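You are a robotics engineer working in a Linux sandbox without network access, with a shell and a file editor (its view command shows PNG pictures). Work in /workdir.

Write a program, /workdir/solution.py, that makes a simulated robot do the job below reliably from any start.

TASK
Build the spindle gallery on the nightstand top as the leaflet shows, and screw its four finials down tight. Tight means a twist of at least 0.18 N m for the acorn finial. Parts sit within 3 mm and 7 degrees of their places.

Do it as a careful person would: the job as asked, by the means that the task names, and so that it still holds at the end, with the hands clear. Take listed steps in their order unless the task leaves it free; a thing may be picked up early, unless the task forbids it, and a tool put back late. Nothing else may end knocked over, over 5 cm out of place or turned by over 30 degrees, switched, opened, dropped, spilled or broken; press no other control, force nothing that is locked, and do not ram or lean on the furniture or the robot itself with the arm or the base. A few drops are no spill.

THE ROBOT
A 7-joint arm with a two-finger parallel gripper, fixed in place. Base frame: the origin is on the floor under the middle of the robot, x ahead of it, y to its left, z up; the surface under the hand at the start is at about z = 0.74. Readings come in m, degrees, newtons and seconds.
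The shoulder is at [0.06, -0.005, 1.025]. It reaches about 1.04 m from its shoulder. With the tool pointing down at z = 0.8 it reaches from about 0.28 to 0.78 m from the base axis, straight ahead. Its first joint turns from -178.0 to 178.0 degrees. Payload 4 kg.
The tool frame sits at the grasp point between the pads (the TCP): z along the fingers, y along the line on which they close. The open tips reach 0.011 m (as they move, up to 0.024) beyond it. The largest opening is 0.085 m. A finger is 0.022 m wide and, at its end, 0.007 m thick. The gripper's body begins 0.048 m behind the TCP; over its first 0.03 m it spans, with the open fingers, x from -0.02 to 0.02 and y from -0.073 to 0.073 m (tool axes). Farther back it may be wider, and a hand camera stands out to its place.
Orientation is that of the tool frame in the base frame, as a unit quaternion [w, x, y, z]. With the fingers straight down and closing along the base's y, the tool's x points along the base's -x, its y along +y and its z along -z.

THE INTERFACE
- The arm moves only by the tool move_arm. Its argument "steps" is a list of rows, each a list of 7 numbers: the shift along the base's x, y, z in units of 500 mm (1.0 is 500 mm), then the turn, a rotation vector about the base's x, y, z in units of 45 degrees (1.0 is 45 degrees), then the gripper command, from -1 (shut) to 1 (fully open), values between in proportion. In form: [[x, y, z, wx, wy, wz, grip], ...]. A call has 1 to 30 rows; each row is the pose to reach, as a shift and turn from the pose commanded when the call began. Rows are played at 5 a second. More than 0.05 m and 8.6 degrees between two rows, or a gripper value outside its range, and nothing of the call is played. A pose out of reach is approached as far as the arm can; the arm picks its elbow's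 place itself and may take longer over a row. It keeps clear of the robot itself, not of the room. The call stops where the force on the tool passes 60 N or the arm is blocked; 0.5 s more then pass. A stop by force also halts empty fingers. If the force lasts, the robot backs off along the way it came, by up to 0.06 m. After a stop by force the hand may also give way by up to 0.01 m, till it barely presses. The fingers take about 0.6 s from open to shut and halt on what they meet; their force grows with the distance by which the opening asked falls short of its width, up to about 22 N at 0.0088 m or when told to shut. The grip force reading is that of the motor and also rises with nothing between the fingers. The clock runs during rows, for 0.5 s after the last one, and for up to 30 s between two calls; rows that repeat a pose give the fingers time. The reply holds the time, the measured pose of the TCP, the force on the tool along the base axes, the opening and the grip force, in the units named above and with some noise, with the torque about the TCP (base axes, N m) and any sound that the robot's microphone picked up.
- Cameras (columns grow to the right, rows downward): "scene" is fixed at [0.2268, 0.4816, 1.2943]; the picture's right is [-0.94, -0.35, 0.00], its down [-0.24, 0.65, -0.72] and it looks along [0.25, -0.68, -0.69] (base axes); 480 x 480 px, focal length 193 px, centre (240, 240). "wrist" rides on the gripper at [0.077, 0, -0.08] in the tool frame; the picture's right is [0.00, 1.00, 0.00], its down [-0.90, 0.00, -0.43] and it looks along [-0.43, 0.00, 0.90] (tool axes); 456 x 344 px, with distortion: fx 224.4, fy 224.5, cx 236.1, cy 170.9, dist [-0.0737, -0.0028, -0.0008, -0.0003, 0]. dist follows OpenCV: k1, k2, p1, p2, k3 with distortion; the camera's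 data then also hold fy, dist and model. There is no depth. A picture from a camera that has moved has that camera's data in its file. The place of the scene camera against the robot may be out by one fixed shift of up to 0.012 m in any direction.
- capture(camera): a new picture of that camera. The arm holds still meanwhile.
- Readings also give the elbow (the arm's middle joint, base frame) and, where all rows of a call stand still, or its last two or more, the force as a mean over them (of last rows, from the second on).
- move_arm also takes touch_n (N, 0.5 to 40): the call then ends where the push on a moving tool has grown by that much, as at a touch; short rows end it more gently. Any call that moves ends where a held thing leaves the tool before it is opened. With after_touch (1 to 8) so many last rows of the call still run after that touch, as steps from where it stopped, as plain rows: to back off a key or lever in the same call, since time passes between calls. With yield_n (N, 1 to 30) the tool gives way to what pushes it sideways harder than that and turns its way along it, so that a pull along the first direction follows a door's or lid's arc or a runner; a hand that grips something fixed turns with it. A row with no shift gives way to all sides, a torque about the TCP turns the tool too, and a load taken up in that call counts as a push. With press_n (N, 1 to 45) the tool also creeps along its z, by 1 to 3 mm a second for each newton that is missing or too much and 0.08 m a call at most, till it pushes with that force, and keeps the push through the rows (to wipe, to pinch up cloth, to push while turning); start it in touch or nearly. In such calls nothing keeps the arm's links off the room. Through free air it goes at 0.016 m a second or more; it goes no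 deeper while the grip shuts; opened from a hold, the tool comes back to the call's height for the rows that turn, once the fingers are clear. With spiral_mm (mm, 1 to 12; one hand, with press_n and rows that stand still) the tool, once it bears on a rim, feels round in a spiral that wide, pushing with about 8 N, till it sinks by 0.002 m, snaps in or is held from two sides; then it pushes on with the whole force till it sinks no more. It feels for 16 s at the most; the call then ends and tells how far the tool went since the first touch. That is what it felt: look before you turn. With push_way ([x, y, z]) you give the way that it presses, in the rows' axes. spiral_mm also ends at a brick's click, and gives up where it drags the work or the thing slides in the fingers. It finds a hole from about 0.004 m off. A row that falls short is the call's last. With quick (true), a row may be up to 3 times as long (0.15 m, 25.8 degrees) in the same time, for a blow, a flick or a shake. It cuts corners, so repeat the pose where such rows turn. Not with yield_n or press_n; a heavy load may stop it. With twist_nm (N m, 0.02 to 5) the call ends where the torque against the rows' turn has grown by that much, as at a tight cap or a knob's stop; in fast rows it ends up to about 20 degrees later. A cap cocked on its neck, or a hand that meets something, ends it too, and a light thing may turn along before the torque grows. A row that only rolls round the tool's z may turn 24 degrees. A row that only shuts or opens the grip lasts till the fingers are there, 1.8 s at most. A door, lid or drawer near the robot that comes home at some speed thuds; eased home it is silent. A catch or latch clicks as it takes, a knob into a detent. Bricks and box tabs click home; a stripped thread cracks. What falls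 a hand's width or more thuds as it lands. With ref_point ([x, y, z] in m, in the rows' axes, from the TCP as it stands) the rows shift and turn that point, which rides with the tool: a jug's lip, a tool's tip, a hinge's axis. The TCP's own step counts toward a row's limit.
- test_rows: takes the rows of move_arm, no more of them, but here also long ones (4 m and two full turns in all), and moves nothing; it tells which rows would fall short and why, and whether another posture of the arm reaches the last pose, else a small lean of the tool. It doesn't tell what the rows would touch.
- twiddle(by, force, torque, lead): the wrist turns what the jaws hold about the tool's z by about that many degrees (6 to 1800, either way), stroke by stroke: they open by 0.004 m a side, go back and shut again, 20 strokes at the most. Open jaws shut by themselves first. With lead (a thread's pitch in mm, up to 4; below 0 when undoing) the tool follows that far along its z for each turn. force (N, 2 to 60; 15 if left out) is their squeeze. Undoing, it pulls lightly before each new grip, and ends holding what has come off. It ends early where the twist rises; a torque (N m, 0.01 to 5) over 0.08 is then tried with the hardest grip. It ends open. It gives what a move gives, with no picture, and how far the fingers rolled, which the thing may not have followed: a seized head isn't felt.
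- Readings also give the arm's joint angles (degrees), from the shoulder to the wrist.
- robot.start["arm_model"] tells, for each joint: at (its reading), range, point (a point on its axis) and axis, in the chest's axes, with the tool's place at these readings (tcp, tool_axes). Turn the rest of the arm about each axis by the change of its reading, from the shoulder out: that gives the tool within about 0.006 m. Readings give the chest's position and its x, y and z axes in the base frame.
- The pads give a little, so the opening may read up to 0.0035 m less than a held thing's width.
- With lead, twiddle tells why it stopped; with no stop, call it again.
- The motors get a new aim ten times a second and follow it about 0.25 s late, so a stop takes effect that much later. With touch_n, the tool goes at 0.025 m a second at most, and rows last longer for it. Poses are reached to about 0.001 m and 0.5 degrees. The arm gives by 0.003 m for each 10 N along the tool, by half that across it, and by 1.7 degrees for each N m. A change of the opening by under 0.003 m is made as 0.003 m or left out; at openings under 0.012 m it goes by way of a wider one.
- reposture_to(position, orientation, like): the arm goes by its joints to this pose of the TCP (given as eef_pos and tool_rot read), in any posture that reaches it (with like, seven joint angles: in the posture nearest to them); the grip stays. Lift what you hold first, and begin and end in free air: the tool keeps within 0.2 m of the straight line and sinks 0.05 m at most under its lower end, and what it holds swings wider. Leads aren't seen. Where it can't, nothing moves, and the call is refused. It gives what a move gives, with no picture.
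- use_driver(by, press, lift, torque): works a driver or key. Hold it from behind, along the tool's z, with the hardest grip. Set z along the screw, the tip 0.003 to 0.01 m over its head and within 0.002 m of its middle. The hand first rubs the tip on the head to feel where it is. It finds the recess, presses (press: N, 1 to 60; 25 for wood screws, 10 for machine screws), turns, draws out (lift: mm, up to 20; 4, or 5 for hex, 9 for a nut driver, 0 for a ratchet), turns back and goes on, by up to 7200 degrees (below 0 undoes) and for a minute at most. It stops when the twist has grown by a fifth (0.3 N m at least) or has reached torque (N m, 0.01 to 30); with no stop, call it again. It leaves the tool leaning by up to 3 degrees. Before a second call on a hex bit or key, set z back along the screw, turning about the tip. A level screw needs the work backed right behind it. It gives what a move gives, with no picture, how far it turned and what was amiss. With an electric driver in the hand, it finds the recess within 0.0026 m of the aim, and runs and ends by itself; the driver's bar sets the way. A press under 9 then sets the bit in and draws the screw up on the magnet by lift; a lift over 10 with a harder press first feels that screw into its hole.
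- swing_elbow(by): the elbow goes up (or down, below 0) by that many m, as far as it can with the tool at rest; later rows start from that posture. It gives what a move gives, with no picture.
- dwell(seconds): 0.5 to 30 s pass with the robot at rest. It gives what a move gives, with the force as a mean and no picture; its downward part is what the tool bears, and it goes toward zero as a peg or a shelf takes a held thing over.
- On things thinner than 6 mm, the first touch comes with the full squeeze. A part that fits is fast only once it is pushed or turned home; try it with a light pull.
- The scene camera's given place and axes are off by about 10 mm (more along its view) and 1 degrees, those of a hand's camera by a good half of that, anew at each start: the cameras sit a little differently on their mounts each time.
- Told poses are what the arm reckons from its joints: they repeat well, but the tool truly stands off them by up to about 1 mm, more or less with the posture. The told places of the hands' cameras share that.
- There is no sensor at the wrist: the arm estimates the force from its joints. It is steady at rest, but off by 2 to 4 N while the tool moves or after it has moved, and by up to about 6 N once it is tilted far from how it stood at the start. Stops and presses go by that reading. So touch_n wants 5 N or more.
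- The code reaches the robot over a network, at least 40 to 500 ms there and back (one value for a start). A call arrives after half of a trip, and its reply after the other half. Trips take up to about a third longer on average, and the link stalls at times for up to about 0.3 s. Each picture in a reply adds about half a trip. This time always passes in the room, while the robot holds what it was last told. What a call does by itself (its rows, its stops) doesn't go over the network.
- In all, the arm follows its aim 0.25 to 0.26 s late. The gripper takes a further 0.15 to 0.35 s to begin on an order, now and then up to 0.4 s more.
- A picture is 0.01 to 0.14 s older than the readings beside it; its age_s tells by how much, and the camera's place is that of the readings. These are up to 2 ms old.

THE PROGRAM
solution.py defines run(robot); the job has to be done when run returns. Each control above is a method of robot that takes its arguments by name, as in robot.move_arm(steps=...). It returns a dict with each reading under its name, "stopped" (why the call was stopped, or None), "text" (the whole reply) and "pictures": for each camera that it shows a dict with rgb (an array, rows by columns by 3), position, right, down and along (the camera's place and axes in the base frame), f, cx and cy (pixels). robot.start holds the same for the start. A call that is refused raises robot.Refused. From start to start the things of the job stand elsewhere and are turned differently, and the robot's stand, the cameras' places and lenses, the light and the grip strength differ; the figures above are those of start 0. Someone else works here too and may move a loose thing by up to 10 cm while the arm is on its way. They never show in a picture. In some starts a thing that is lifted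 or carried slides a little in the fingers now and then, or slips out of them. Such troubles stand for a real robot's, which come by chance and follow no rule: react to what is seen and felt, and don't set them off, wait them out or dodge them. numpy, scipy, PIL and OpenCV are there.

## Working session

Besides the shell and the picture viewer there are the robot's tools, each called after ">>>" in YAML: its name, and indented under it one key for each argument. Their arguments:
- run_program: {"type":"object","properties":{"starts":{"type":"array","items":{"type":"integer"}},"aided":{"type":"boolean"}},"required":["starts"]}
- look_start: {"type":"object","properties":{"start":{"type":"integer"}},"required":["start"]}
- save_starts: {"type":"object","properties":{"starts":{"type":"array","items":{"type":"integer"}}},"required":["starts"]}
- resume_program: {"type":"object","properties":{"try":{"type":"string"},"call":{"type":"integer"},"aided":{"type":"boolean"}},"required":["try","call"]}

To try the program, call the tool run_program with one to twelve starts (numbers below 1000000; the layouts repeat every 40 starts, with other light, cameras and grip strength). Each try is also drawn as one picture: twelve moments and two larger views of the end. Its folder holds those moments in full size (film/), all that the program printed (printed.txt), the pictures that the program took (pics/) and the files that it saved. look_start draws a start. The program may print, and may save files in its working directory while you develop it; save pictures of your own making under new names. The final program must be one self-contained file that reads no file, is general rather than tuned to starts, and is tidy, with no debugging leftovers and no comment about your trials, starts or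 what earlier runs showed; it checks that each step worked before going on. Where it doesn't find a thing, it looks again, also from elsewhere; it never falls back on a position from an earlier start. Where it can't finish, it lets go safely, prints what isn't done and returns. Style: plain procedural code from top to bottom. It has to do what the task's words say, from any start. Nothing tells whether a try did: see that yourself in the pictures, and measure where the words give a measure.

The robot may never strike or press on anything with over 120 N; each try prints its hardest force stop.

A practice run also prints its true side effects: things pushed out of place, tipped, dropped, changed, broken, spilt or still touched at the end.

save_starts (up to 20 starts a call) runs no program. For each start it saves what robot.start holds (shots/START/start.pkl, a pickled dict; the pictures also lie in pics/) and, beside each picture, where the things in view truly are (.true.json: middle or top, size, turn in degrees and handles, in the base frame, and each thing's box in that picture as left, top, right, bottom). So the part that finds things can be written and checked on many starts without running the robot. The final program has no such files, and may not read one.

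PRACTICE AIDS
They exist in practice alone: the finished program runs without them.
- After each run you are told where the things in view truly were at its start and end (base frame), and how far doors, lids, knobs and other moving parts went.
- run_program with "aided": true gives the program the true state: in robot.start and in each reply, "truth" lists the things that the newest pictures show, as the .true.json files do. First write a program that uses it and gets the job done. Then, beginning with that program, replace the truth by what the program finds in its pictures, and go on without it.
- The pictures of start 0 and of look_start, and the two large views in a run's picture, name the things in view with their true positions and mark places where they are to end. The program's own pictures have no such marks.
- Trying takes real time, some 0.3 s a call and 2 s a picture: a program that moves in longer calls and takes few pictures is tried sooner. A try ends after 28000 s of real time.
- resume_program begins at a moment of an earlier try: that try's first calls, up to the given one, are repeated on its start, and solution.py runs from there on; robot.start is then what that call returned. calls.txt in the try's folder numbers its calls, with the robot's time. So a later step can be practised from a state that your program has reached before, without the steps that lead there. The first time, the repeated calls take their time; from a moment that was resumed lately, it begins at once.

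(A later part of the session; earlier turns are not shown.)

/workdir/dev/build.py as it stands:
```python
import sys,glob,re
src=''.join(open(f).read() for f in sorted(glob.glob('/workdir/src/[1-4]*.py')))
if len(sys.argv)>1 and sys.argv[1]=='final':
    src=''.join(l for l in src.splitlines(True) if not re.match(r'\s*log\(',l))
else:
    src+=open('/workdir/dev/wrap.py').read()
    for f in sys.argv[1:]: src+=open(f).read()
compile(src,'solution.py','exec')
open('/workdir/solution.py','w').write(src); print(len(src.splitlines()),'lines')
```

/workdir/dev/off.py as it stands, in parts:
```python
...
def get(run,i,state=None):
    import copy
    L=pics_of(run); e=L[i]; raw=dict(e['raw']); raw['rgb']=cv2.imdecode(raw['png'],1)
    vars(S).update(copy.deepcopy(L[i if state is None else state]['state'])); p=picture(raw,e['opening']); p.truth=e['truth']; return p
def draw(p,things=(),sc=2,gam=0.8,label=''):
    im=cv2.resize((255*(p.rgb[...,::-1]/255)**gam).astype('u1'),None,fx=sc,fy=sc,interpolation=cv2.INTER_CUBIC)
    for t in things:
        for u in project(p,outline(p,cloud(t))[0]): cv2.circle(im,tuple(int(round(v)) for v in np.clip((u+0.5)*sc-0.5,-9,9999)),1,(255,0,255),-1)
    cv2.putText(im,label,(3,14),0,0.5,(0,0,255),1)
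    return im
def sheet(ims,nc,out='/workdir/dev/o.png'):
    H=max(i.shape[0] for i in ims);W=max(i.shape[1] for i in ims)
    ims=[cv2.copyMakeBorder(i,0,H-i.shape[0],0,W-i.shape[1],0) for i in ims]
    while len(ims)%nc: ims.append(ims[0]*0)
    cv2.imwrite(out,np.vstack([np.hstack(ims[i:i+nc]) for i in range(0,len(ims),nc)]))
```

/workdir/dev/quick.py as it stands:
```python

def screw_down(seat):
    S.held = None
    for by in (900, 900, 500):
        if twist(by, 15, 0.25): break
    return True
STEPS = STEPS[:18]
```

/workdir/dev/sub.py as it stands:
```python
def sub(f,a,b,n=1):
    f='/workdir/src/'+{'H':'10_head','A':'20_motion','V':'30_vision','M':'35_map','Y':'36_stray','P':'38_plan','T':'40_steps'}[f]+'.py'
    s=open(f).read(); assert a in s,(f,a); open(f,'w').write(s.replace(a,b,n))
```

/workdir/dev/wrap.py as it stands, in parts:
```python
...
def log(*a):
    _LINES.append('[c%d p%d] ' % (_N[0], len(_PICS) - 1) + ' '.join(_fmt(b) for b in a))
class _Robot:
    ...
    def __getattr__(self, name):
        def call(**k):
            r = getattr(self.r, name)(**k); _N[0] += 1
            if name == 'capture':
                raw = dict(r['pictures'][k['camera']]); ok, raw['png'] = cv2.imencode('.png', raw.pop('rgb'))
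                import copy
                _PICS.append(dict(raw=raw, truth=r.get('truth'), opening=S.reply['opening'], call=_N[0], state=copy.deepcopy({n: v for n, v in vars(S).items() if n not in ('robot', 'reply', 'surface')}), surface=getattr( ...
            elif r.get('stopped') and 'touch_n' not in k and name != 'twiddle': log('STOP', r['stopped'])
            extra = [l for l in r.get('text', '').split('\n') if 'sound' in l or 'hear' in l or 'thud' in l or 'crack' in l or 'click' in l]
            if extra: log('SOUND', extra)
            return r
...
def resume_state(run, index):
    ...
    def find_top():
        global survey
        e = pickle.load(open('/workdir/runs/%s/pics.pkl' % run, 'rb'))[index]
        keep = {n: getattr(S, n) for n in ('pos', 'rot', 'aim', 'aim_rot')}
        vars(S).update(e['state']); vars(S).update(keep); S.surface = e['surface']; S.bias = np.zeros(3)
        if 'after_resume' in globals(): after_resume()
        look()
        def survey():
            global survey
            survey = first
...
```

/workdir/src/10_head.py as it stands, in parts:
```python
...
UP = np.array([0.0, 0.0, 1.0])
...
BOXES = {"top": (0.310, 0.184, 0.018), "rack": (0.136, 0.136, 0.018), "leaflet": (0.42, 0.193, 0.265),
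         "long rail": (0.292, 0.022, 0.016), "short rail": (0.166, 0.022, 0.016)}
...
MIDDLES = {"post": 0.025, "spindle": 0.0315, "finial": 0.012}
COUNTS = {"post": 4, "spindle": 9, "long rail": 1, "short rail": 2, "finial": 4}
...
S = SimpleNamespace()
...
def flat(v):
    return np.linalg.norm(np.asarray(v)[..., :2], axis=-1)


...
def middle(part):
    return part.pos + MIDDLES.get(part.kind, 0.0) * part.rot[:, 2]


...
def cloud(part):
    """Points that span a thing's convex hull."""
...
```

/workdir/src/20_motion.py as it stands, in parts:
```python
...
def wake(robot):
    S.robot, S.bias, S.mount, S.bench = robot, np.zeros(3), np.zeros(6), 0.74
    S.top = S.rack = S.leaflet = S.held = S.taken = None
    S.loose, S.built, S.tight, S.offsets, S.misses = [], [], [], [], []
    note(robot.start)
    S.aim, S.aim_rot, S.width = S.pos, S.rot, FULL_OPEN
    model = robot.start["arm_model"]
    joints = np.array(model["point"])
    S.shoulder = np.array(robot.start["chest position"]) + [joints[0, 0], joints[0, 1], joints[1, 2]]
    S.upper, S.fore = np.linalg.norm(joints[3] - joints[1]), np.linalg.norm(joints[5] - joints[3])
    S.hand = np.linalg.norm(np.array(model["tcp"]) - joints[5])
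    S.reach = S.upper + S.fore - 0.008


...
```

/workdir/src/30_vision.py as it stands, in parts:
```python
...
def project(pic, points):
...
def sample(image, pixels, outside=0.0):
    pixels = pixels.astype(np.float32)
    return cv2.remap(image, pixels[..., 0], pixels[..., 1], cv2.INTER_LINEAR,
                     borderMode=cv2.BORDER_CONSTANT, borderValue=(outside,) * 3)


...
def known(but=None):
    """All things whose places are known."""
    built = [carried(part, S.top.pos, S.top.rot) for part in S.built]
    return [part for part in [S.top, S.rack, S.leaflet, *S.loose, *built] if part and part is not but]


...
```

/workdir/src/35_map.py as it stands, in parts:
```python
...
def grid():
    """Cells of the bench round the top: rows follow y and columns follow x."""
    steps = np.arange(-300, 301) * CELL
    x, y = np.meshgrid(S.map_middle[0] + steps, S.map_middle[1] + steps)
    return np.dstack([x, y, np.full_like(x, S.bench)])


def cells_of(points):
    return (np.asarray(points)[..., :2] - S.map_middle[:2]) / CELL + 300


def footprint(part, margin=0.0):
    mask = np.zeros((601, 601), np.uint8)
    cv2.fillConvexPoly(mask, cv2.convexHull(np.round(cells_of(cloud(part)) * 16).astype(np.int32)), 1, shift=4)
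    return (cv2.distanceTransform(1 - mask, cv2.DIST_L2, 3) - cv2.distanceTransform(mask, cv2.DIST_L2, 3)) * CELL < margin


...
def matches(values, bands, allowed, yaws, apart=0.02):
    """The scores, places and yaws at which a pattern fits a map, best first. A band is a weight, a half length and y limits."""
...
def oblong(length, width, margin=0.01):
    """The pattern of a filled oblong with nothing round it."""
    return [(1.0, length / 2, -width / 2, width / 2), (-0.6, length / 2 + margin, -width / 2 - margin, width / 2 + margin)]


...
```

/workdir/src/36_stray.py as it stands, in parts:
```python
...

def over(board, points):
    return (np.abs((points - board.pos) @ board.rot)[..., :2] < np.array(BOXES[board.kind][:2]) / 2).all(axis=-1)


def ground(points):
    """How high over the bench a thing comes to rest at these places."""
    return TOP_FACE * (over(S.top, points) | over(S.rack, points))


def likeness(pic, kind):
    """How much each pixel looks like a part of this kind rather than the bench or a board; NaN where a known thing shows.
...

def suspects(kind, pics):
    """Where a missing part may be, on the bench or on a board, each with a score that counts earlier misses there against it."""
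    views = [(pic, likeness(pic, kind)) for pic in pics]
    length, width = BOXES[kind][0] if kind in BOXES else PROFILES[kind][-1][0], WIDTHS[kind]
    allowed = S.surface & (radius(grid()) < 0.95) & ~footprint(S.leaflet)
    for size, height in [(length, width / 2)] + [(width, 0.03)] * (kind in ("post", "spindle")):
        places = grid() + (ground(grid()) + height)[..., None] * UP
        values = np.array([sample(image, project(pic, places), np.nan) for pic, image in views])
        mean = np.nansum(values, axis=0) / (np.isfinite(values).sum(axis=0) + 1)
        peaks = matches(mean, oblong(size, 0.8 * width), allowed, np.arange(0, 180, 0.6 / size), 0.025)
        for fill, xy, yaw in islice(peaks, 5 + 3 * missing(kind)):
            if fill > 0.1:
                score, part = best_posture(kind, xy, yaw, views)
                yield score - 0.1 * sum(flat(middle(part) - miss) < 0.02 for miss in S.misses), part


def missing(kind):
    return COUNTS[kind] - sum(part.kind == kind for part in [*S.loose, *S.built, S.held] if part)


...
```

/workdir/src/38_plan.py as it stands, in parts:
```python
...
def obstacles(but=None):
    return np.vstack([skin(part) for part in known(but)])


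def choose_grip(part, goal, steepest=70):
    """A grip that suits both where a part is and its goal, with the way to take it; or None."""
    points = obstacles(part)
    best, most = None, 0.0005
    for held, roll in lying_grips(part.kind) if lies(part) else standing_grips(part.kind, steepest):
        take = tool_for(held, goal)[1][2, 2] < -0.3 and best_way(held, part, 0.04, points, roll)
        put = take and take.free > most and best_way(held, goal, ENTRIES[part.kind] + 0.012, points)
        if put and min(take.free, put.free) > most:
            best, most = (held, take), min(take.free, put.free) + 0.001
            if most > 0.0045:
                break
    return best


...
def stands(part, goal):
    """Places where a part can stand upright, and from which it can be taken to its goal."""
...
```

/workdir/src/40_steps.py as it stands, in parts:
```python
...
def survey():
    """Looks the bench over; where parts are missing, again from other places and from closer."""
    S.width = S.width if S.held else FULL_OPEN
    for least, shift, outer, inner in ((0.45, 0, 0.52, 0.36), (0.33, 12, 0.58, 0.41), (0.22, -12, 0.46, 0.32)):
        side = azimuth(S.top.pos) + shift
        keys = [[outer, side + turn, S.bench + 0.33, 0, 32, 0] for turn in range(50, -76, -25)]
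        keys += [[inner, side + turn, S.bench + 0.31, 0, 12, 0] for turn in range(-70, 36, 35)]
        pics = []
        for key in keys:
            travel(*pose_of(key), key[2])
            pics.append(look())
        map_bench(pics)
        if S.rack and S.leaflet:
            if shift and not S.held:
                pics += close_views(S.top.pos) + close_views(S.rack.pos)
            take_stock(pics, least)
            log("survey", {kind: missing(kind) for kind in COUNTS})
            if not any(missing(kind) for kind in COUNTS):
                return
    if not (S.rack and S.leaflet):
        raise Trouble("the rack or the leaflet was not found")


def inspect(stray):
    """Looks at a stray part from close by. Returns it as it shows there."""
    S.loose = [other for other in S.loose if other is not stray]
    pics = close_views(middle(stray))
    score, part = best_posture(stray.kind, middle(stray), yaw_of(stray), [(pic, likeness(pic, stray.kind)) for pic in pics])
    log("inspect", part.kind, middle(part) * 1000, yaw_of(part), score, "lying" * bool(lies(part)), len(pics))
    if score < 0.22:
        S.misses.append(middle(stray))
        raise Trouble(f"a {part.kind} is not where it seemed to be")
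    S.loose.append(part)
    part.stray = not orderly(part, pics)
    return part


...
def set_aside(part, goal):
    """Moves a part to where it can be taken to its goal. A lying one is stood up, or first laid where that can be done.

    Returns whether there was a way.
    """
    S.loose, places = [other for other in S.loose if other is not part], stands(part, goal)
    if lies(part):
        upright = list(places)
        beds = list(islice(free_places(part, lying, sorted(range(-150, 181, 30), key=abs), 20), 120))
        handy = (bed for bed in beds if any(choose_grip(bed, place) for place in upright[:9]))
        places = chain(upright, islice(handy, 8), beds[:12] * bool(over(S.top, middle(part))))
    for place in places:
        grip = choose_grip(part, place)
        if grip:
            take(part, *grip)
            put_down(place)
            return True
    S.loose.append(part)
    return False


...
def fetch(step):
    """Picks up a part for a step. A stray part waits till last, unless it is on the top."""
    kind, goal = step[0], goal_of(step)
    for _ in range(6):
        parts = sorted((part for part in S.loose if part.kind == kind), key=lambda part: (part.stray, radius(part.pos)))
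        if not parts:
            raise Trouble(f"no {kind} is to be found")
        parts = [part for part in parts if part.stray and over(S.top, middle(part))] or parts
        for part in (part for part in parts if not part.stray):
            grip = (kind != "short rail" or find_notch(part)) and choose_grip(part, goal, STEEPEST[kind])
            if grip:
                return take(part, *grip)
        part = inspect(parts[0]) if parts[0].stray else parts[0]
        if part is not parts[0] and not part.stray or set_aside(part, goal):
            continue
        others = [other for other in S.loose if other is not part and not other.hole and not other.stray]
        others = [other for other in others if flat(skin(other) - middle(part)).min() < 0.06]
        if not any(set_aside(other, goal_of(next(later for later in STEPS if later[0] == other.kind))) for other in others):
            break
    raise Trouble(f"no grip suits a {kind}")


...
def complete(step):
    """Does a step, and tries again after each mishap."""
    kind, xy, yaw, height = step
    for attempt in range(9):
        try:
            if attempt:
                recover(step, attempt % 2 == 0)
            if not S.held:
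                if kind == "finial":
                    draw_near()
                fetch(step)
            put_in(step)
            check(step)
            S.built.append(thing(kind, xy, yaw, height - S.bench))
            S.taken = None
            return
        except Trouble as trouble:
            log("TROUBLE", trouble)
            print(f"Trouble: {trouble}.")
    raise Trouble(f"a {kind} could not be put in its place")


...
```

View /workdir/dev/o.png

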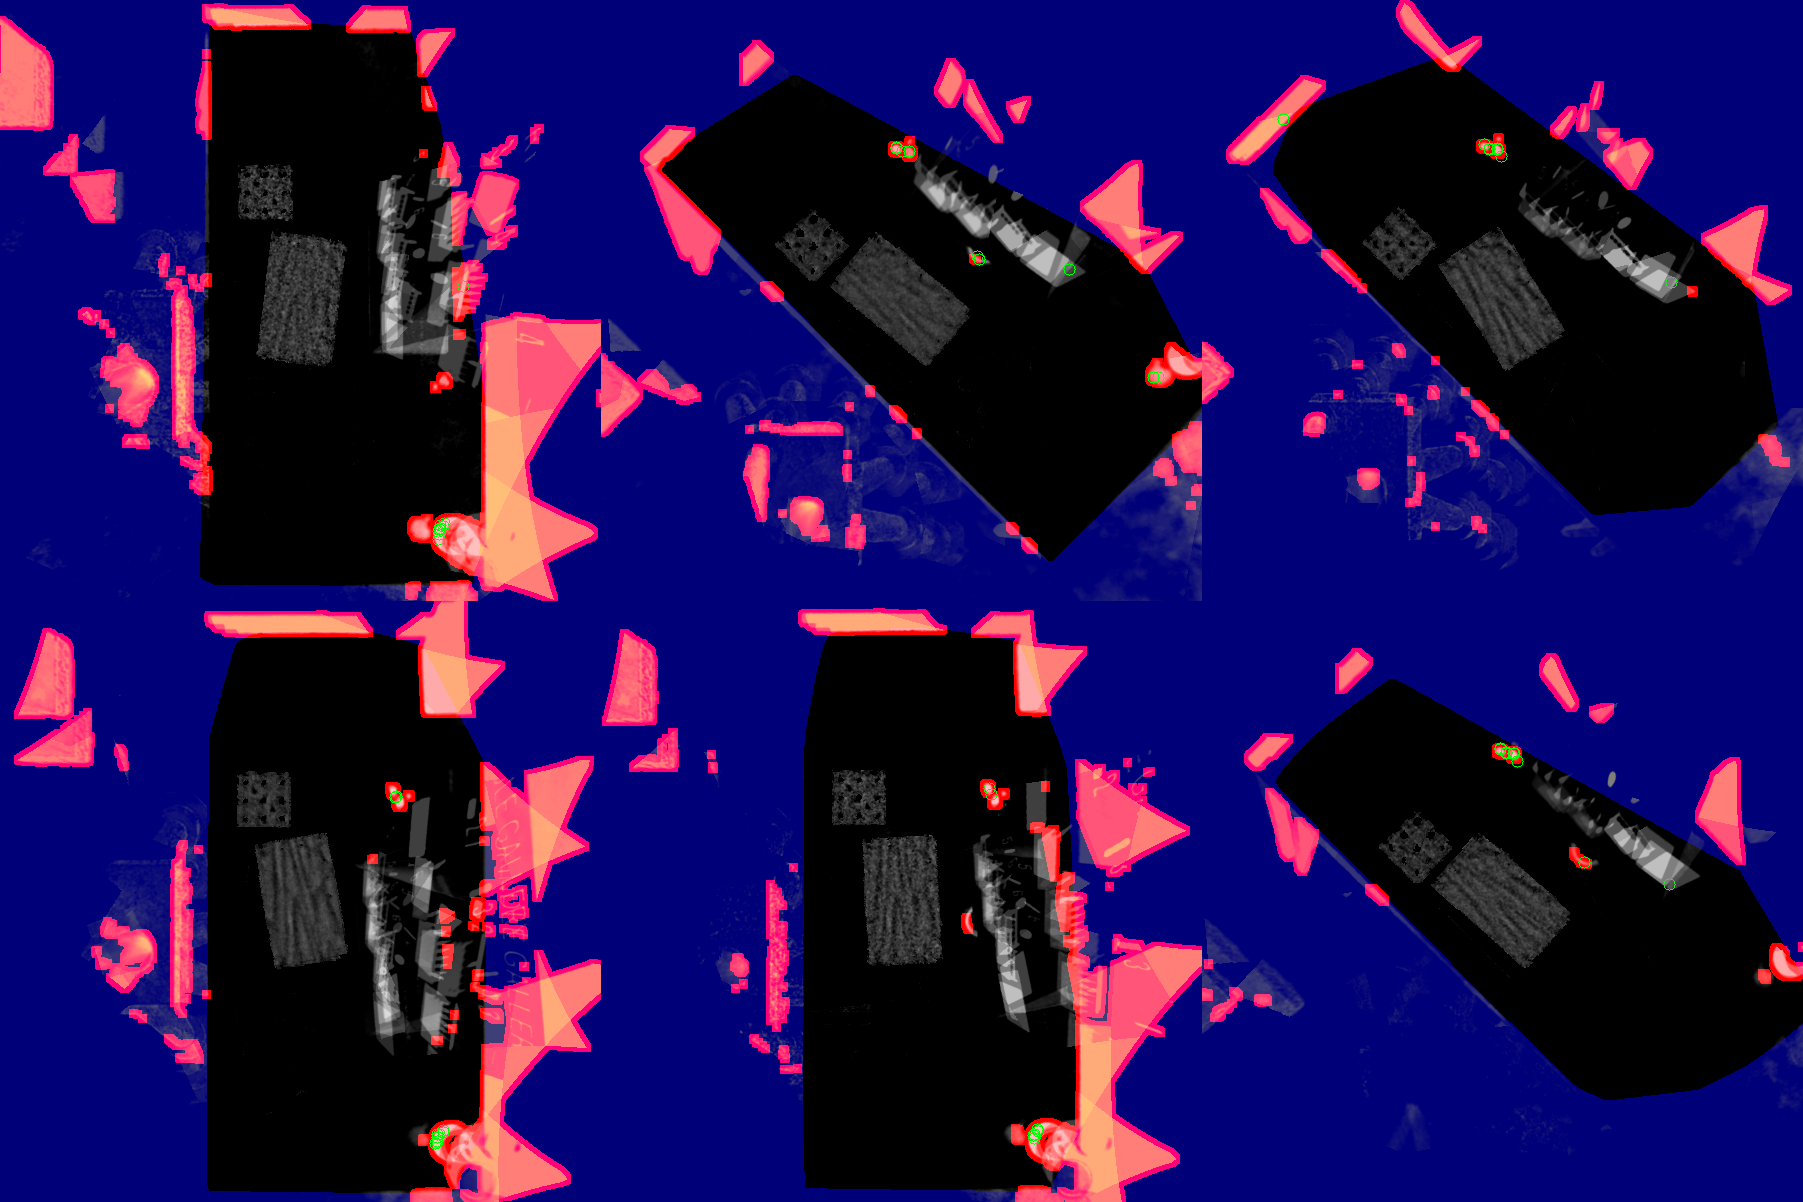

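```bash
cd /workdir && cat > /tmp/e5.py <<'EOF'
exec(open('/workdir/dev/sub.py').read())
sub('Y','''def over(board, points):
    return (np.abs((points - board.pos) @ board.rot)[..., :2] < np.array(BOXES[board.kind][:2]) / 2).all(axis=-1)
''','''def over(board, points, margin=0.0):
    return (np.abs((points - board.pos) @ board.rot)[..., :2] < np.array(BOXES[board.kind][:2]) / 2 + margin).all(axis=-1)
''')
sub('Y','''def suspects(kind, pics):
    """Where a missing part may be, on the bench or on a board, each with a score that counts earlier misses there against it."""
''','''def mosaic(views, height):
    """The mean likeness over each cell of the map, so high above its ground."""
    places = grid() + (ground(grid()) + height)[..., None] * UP
    values = np.array([sample(image, project(pic, places), np.nan) for pic, image in views])
    return np.nansum(values, axis=0) / (np.isfinite(values).sum(axis=0) + 1)


def map_clutter(pics):
    """Notes what else looks like wood while all parts are accounted for."""
    clutter = mosaic([(pic, likeness(pic, "spindle")) for pic in pics], 0.0065) > 0.3
    for part in known():
        clutter &= ~footprint(part, 0.02)
    S.clutter = cv2.dilate(clutter.astype(np.uint8), np.ones((9, 9)))


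def suspects(kind, pics):
    """Where a missing part may be, on the bench or on a board, each with a score. Clutter and earlier misses count against it."""
''')
sub('Y','''        places = grid() + (ground(grid()) + height)[..., None] * UP
        values = np.array([sample(image, project(pic, places), np.nan) for pic, image in views])
        mean = np.nansum(values, axis=0) / (np.isfinite(values).sum(axis=0) + 1)
        peaks = matches(mean, oblong(size, 0.8 * width), allowed, np.arange(0, 180, 0.6 / size), 0.025)
''','''        mean = mosaic(views, height) * (1 - 0.4 * S.clutter)
        peaks = matches(mean, oblong(size, 0.8 * width), allowed, np.arange(0, 180, 0.6 / size), 0.025)
''')
sub('Y','''                yield score - 0.1 * sum(flat(middle(part) - miss) < 0.02 for miss in S.misses), part
''','''                misses = sum(flat(middle(part) - miss) < 0.02 for miss in S.misses)
                yield score - 0.1 * misses - 0.17 * sample(S.clutter, cells_of(xy)[None, None]).item(), part
''')
sub('A','''    S.loose, S.built, S.tight, S.offsets, S.misses = [], [], [], [], []
''','''    S.loose, S.built, S.tight, S.offsets, S.misses = [], [], [], [], []
    S.clutter, S.margin = np.zeros((601, 601), np.uint8), 0.0005
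''')
sub('T','''            if not any(missing(kind) for kind in COUNTS):
                return
''','''            if not any(missing(kind) for kind in COUNTS):
                return S.clutter.any() or map_clutter(pics)
''')
sub('T','''    if score < 0.22:
''','''    if score < 0.3:
''')
sub('P','''    best, most = None, 0.0005
''','''    best, most = None, S.margin
''')
sub('T','''    for attempt in range(9):
        try:
''','''    for attempt in range(9):
        S.margin = 0.0005 if attempt < 4 else -0.004
        try:
''')
sub('P','''def choose_grip(''','''def may_lean(part):
    """Whether a lying part is so close to something that one end may rest on it."""
    points = obstacles(part)
    points = (points[points[:, 2] > cloud(part)[:, 2].min() + 0.004] - middle(part)) @ part.rot
    return ((np.abs(points[:, 1]) < 0.01) & (np.abs(points[:, 2]) < MIDDLES[part.kind] + 0.008)).any()


def choose_grip(''')
sub('T','''        places = chain(upright, islice(handy, 8), beds[:12] * bool(over(S.top, middle(part))))
''','''        cramped = may_lean(part)
        places = chain([] if cramped else upright, islice(handy, 8), beds[:12] if cramped or ground(middle(part)) else [])
''')
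sub('T','''    S.loose, places = [other for other in S.loose if other is not part], stands(part, goal)
''','''    if not choose_grip(part, part):
        return False
    S.loose, places = [other for other in S.loose if other is not part], stands(part, goal)
''')
sub('T','''A stray part waits till last, unless it is on the top."""''','''A stray part waits till last, unless it is on the top or close by it."""''')
sub('T','''        parts = [part for part in parts if part.stray and over(S.top, middle(part))] or parts
''','''        parts = [part for part in parts if part.stray and over(S.top, middle(part), 0.05) and choose_grip(part, part)] or parts
''')
EOF
python3 /tmp/e5.py; sed -i 's/vars(S).update(copy.deepcopy(L\[i if state is None else state\]\[.state.\]));/S.clutter=np.zeros((601,601),"u1"); S.margin=0.0005; vars(S).update(copy.deepcopy(L[i if state is None else state]["state"]));/' dev/off.py; sed -i "s/if n not in ('robot', 'reply', 'surface')}), surface=getattr(S, 'surface', None))/if n not in ('robot', 'reply', 'surface', 'clutter')}), surface=getattr(S, 'surface', None), clutter=S.clutter)/; s/S.surface = e\['surface'\];/S.surface = e['surface']; S.clutter = e.get('clutter', S.clutter);/" dev/wrap.py; grep -n clutter dev/wrap.py dev/off.py | cut -c1-80; grep -nE "long rail|blocked|TROUBLE|INJECT" runs/029_start29/log.txt | sed -n '1,60p' | cut -c1-200 | grep -A12 "STEP (long"
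```

```text
dev/wrap.py:20:                _PICS.append(dict(raw=raw, truth=r.get('truth'), 
dev/wrap.py:33:        vars(S).update(e['state']); vars(S).update(keep); S.surfa
dev/off.py:30:    S.clutter=np.zeros((601,601),"u1"); S.margin=0.0005; vars(S).u
173:[c603 p125] STEP (long rail (0 0.072) 0 0.068) 1090.9
174:[c605 p126] sight long rail 0.927 0.305 [-1.79 -1.65] -0.334
175:[c612 p126] gripped long rail 0.0425 0 0 0.036 0.022 [ 0.38 -0.19  0.3 ] [ 0.37 50.15  0.77 39.13 -0.    0.  ] 1102.9
177:[c616 p127] INJECT long rail 13
178:[c616 p127] LOST long rail [296.26 283.29 841.51] 0 1107.5
179:[c616 p127] TROUBLE a long rail slipped out of the fingers
181:[c636 p137] found long rail [296.62 236.61 740.01] 0.583  
183:[c636 p137] survey {'post': 0, 'spindle': 0, 'long rail': 0, 'short rail': 0, 'finial': 0}
184:[c638 p138] sight long rail 0.89 0.275 [-1.76 -2.36] -0.367
185:[c640 p138] blocked [-0.23 -0.16 12.11] stopped in row 8: TOUCH (1.1 -0.6 1.6) {'worth': np.float64(0.00785897761254079), 'free': np.float64(0.044316412762021765), 'spin': 0, 'roll': 0, 'width': n
186:[c641 p138] TROUBLE something is in the way at a long rail
189:[c661 p148] truth long rail [288. 299. 748.] -91 0
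190:[c661 p148] survey {'post': 0, 'spindle': 0, 'long rail': 0, 'short rail': 0, 'finial': 0}
```

```bash
cd /workdir && sed -n '186,215p' runs/029_start29/log.txt | cut -c1-170; cat > /tmp/t3.py <<'EOF'
exec(open('/workdir/dev/off.py').read())
ims=[]
for i in (130,135,136,138):
    p=get('029_start29',i,138); ims.append(draw(p,[q for q in S.loose if 'rail' in q.kind],1.6,0.7,str(i)))
sheet(ims,2)
EOF
python3 /tmp/t3.py
```

```text
[c641 p138] TROUBLE something is in the way at a long rail
[c661 p148] leaflet 0.804
[c661 p148] truth spindle [408. 140. 783.] 71 180
[c661 p148] truth long rail [288. 299. 748.] -91 0
[c661 p148] survey {'post': 0, 'spindle': 0, 'long rail': 0, 'short rail': 0, 'finial': 0}
[c663 p149] sight long rail 0.851 10 [-1.35  0.02] 0.226
[c663 p149] TROUBLE a long rail is not where it was
[c683 p159] leaflet 0.803
[c683 p159] found long rail [288.24 298.   740.01] 0.573  
[c683 p159] truth spindle [408. 140. 783.] 71 180
[c683 p159] survey {'post': 0, 'spindle': 0, 'long rail': 0, 'short rail': 0, 'finial': 0}
[c685 p160] sight long rail 0.902 0.283 [-1.26 -1.09] -0.0306
[c689 p160] gripped long rail 0.0733 0 0 0.036 0.022 [0.01 0.19 0.06] [ 0.41 56.74  0.77 32.61 -0.    0.  ] 1219.3
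[c690 p161] in hand [ 0.66 -0.41 -0.  ] [-50.19  -0.    26.56]
[c694 p162] sight top 1 0.269 [-0.05 -1.02] 0.169
[c694 p162] in hand None [-49.53  -0.    26.56]
[c699 p162] probe [0. 0.] [-0.11  0.55 19.82] stopped in row 11: TOUCH (1.5 0.9 1.3)
[c704 p162] probe [1.2 0. ] [-0.21 -0.65 13.52] None (1 -0.4 0.1)
[c707 p162] seated [-0.61 -0.15  0.02] None (-3.1 -2.5 12.5)
[c712 p162] height 0.491 stopped in row 16: TOUCH (-0.6 -0.3 1)
[c716 p162] height 0.191 stopped in row 14: TOUCH (0.8 1 0.1)
[c717 p162] STEP (short rail (-0.135 0) 90 0.068) 1269.5
[c719 p163] sight short rail 0.947 0.292 [-0.4  -0.66] 0.696
[c719 p163] notch 0.23 -12 [0.04 0.28] 0
[c721 p164] sight short rail 0.981 0.251 [-0.59 -0.16] -0.296
[c728 p164] gripped short rail 0.0106 0 0 0.036 0.022 [ 0.62 -0.24  0.22] [ 0.38  5.99  0.77 -4.25 -0.    0.  ] 1288.0
[c729 p165] in hand [-0.03  0.48  0.  ] [-0.61 -0.   26.72]
[c732 p165] SOUND (heard: thud)
[c733 p165] INJECT short rail 14
[c733 p165] LOST short rail [480.4  101.89 924.91] 0 1294.2
```

View /workdir/dev/o.png

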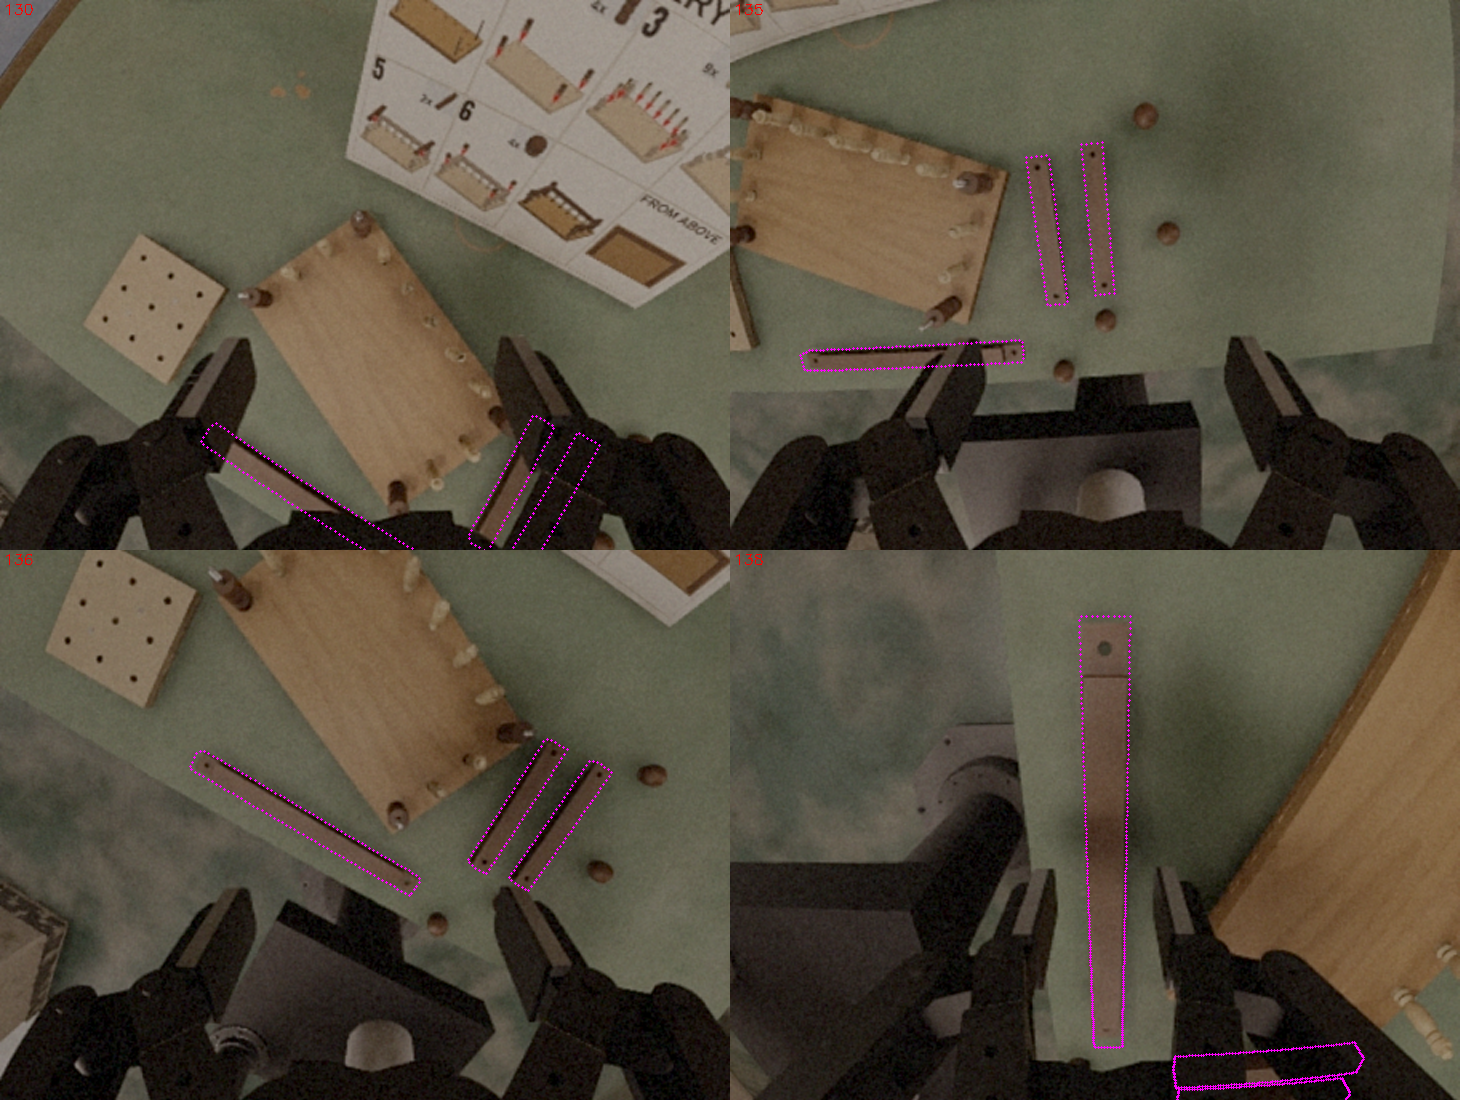

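```bash
cd /workdir && python3 - <<'EOF'
import glob,re,collections
C=collections.Counter()
for f in sorted(glob.glob('runs/0[23]*/log.txt')):
    L=open(f).read().split('\n')
    for a,b in zip(L,L[1:]):
        m=re.search(r'gripped (post|long rail|short rail)',a)
        if m and 'in hand' in b:
            C[m.group(1),'None' in b]+=1
            if 'None' in b: print(f,a[:150],b[:60])
print(C)
EOF
```

```text
runs/020_start10/log.txt [c45 p18] gripped post 0.0115 20 0 0.0356 0.0216 [-0.29 -0.02  0.37] 89 [c46 p19] in hand None [ 0.27 -0.   45.37]
runs/021_start15/log.txt [c203 p38] gripped long rail 0.0714 0 0 0.036 0.022 [-0.05 -0.83  0.22] 343.9 [c204 p39] in hand None [-49.18  -0.    26.72]
runs/024_start9/log.txt [c109 p24] gripped post 0.00882 10 0 0.0356 0.0219 [-0.25  0.04 -0.06] 211.2 [c110 p25] in hand None [ 0.24 -0.   44.93]
runs/024_start9/log.txt [c379 p57] gripped long rail 0.0522 0 0 0.036 0.0219 [ 0.55 -0.6  -0.25] 712.1 [c380 p58] in hand None [-49.31  -0.    26.25]
runs/029_start29/log.txt [c175 p50] gripped post 0.00935 250 0 0.0356 0.022 [-0.29  0.37 -0.24] [ 0.56 40.92  0.8  15.75 -0.    0.  ] 330.1 [c176 p51] in hand None [-0.15 -0.   44.76]
runs/029_start29/log.txt [c222 p55] gripped post 0.0331 0 0 0.0356 0.022 [-0.14  0.16 -0.21] [ 0.5  50.7   0.79 -4.03 -0.    0.  ] 414.9 [c223 p56] in hand None [-0.02 -0.   44.79]
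runs/029_start29/log.txt [c253 p67] gripped post 0.033 300 0 0.0356 0.0208 [ 0.36 -0.12 -0.31] [ 0.5  50.73  0.79 -2.73 -0.    0.  ] 461.1 [c254 p68] in hand None [-0.15 -0.   44.69]
runs/030_start41/log.txt [c361 p58] gripped long rail 0.0267 0 0 0.036 0.022 [-0.09  0.17  0.12] [ 0.46 72.8   0.77 66.1  -0.    0.  ] 674.0 [c362 p59] in hand None [-50.18  -0.    26.62]
runs/030_start58/log.txt [c393 p57] gripped long rail 0.0326 0 0 0.036 0.022 [-0.07 -0.11  0.05] [ 0.46 68.27  0.77 66.51 -0.    0.  ] 702.6 [c394 p58] in hand None [-49.97  -0.    26.55]
runs/030_start9/log.txt [c355 p57] gripped long rail 0.0522 0 0 0.036 0.0219 [-0.05 -0.23 -0.39] [ 0.37 51.23  0.77 49.45 -0.    0.  ] 686.1 [c356 p58] in hand None [-49.79  -0.    26.11]
Counter({('post', False): 97, ('short rail', False): 41, ('long rail', False): 13, ('post', True): 5, ('long rail', True): 5})
```

```bash
cd /workdir && python3 dev/build.py dev/slip.py dev/quick.py && python3 -m pyflakes solution.py 2>/dev/null | head
```

```text
1608 lines
```

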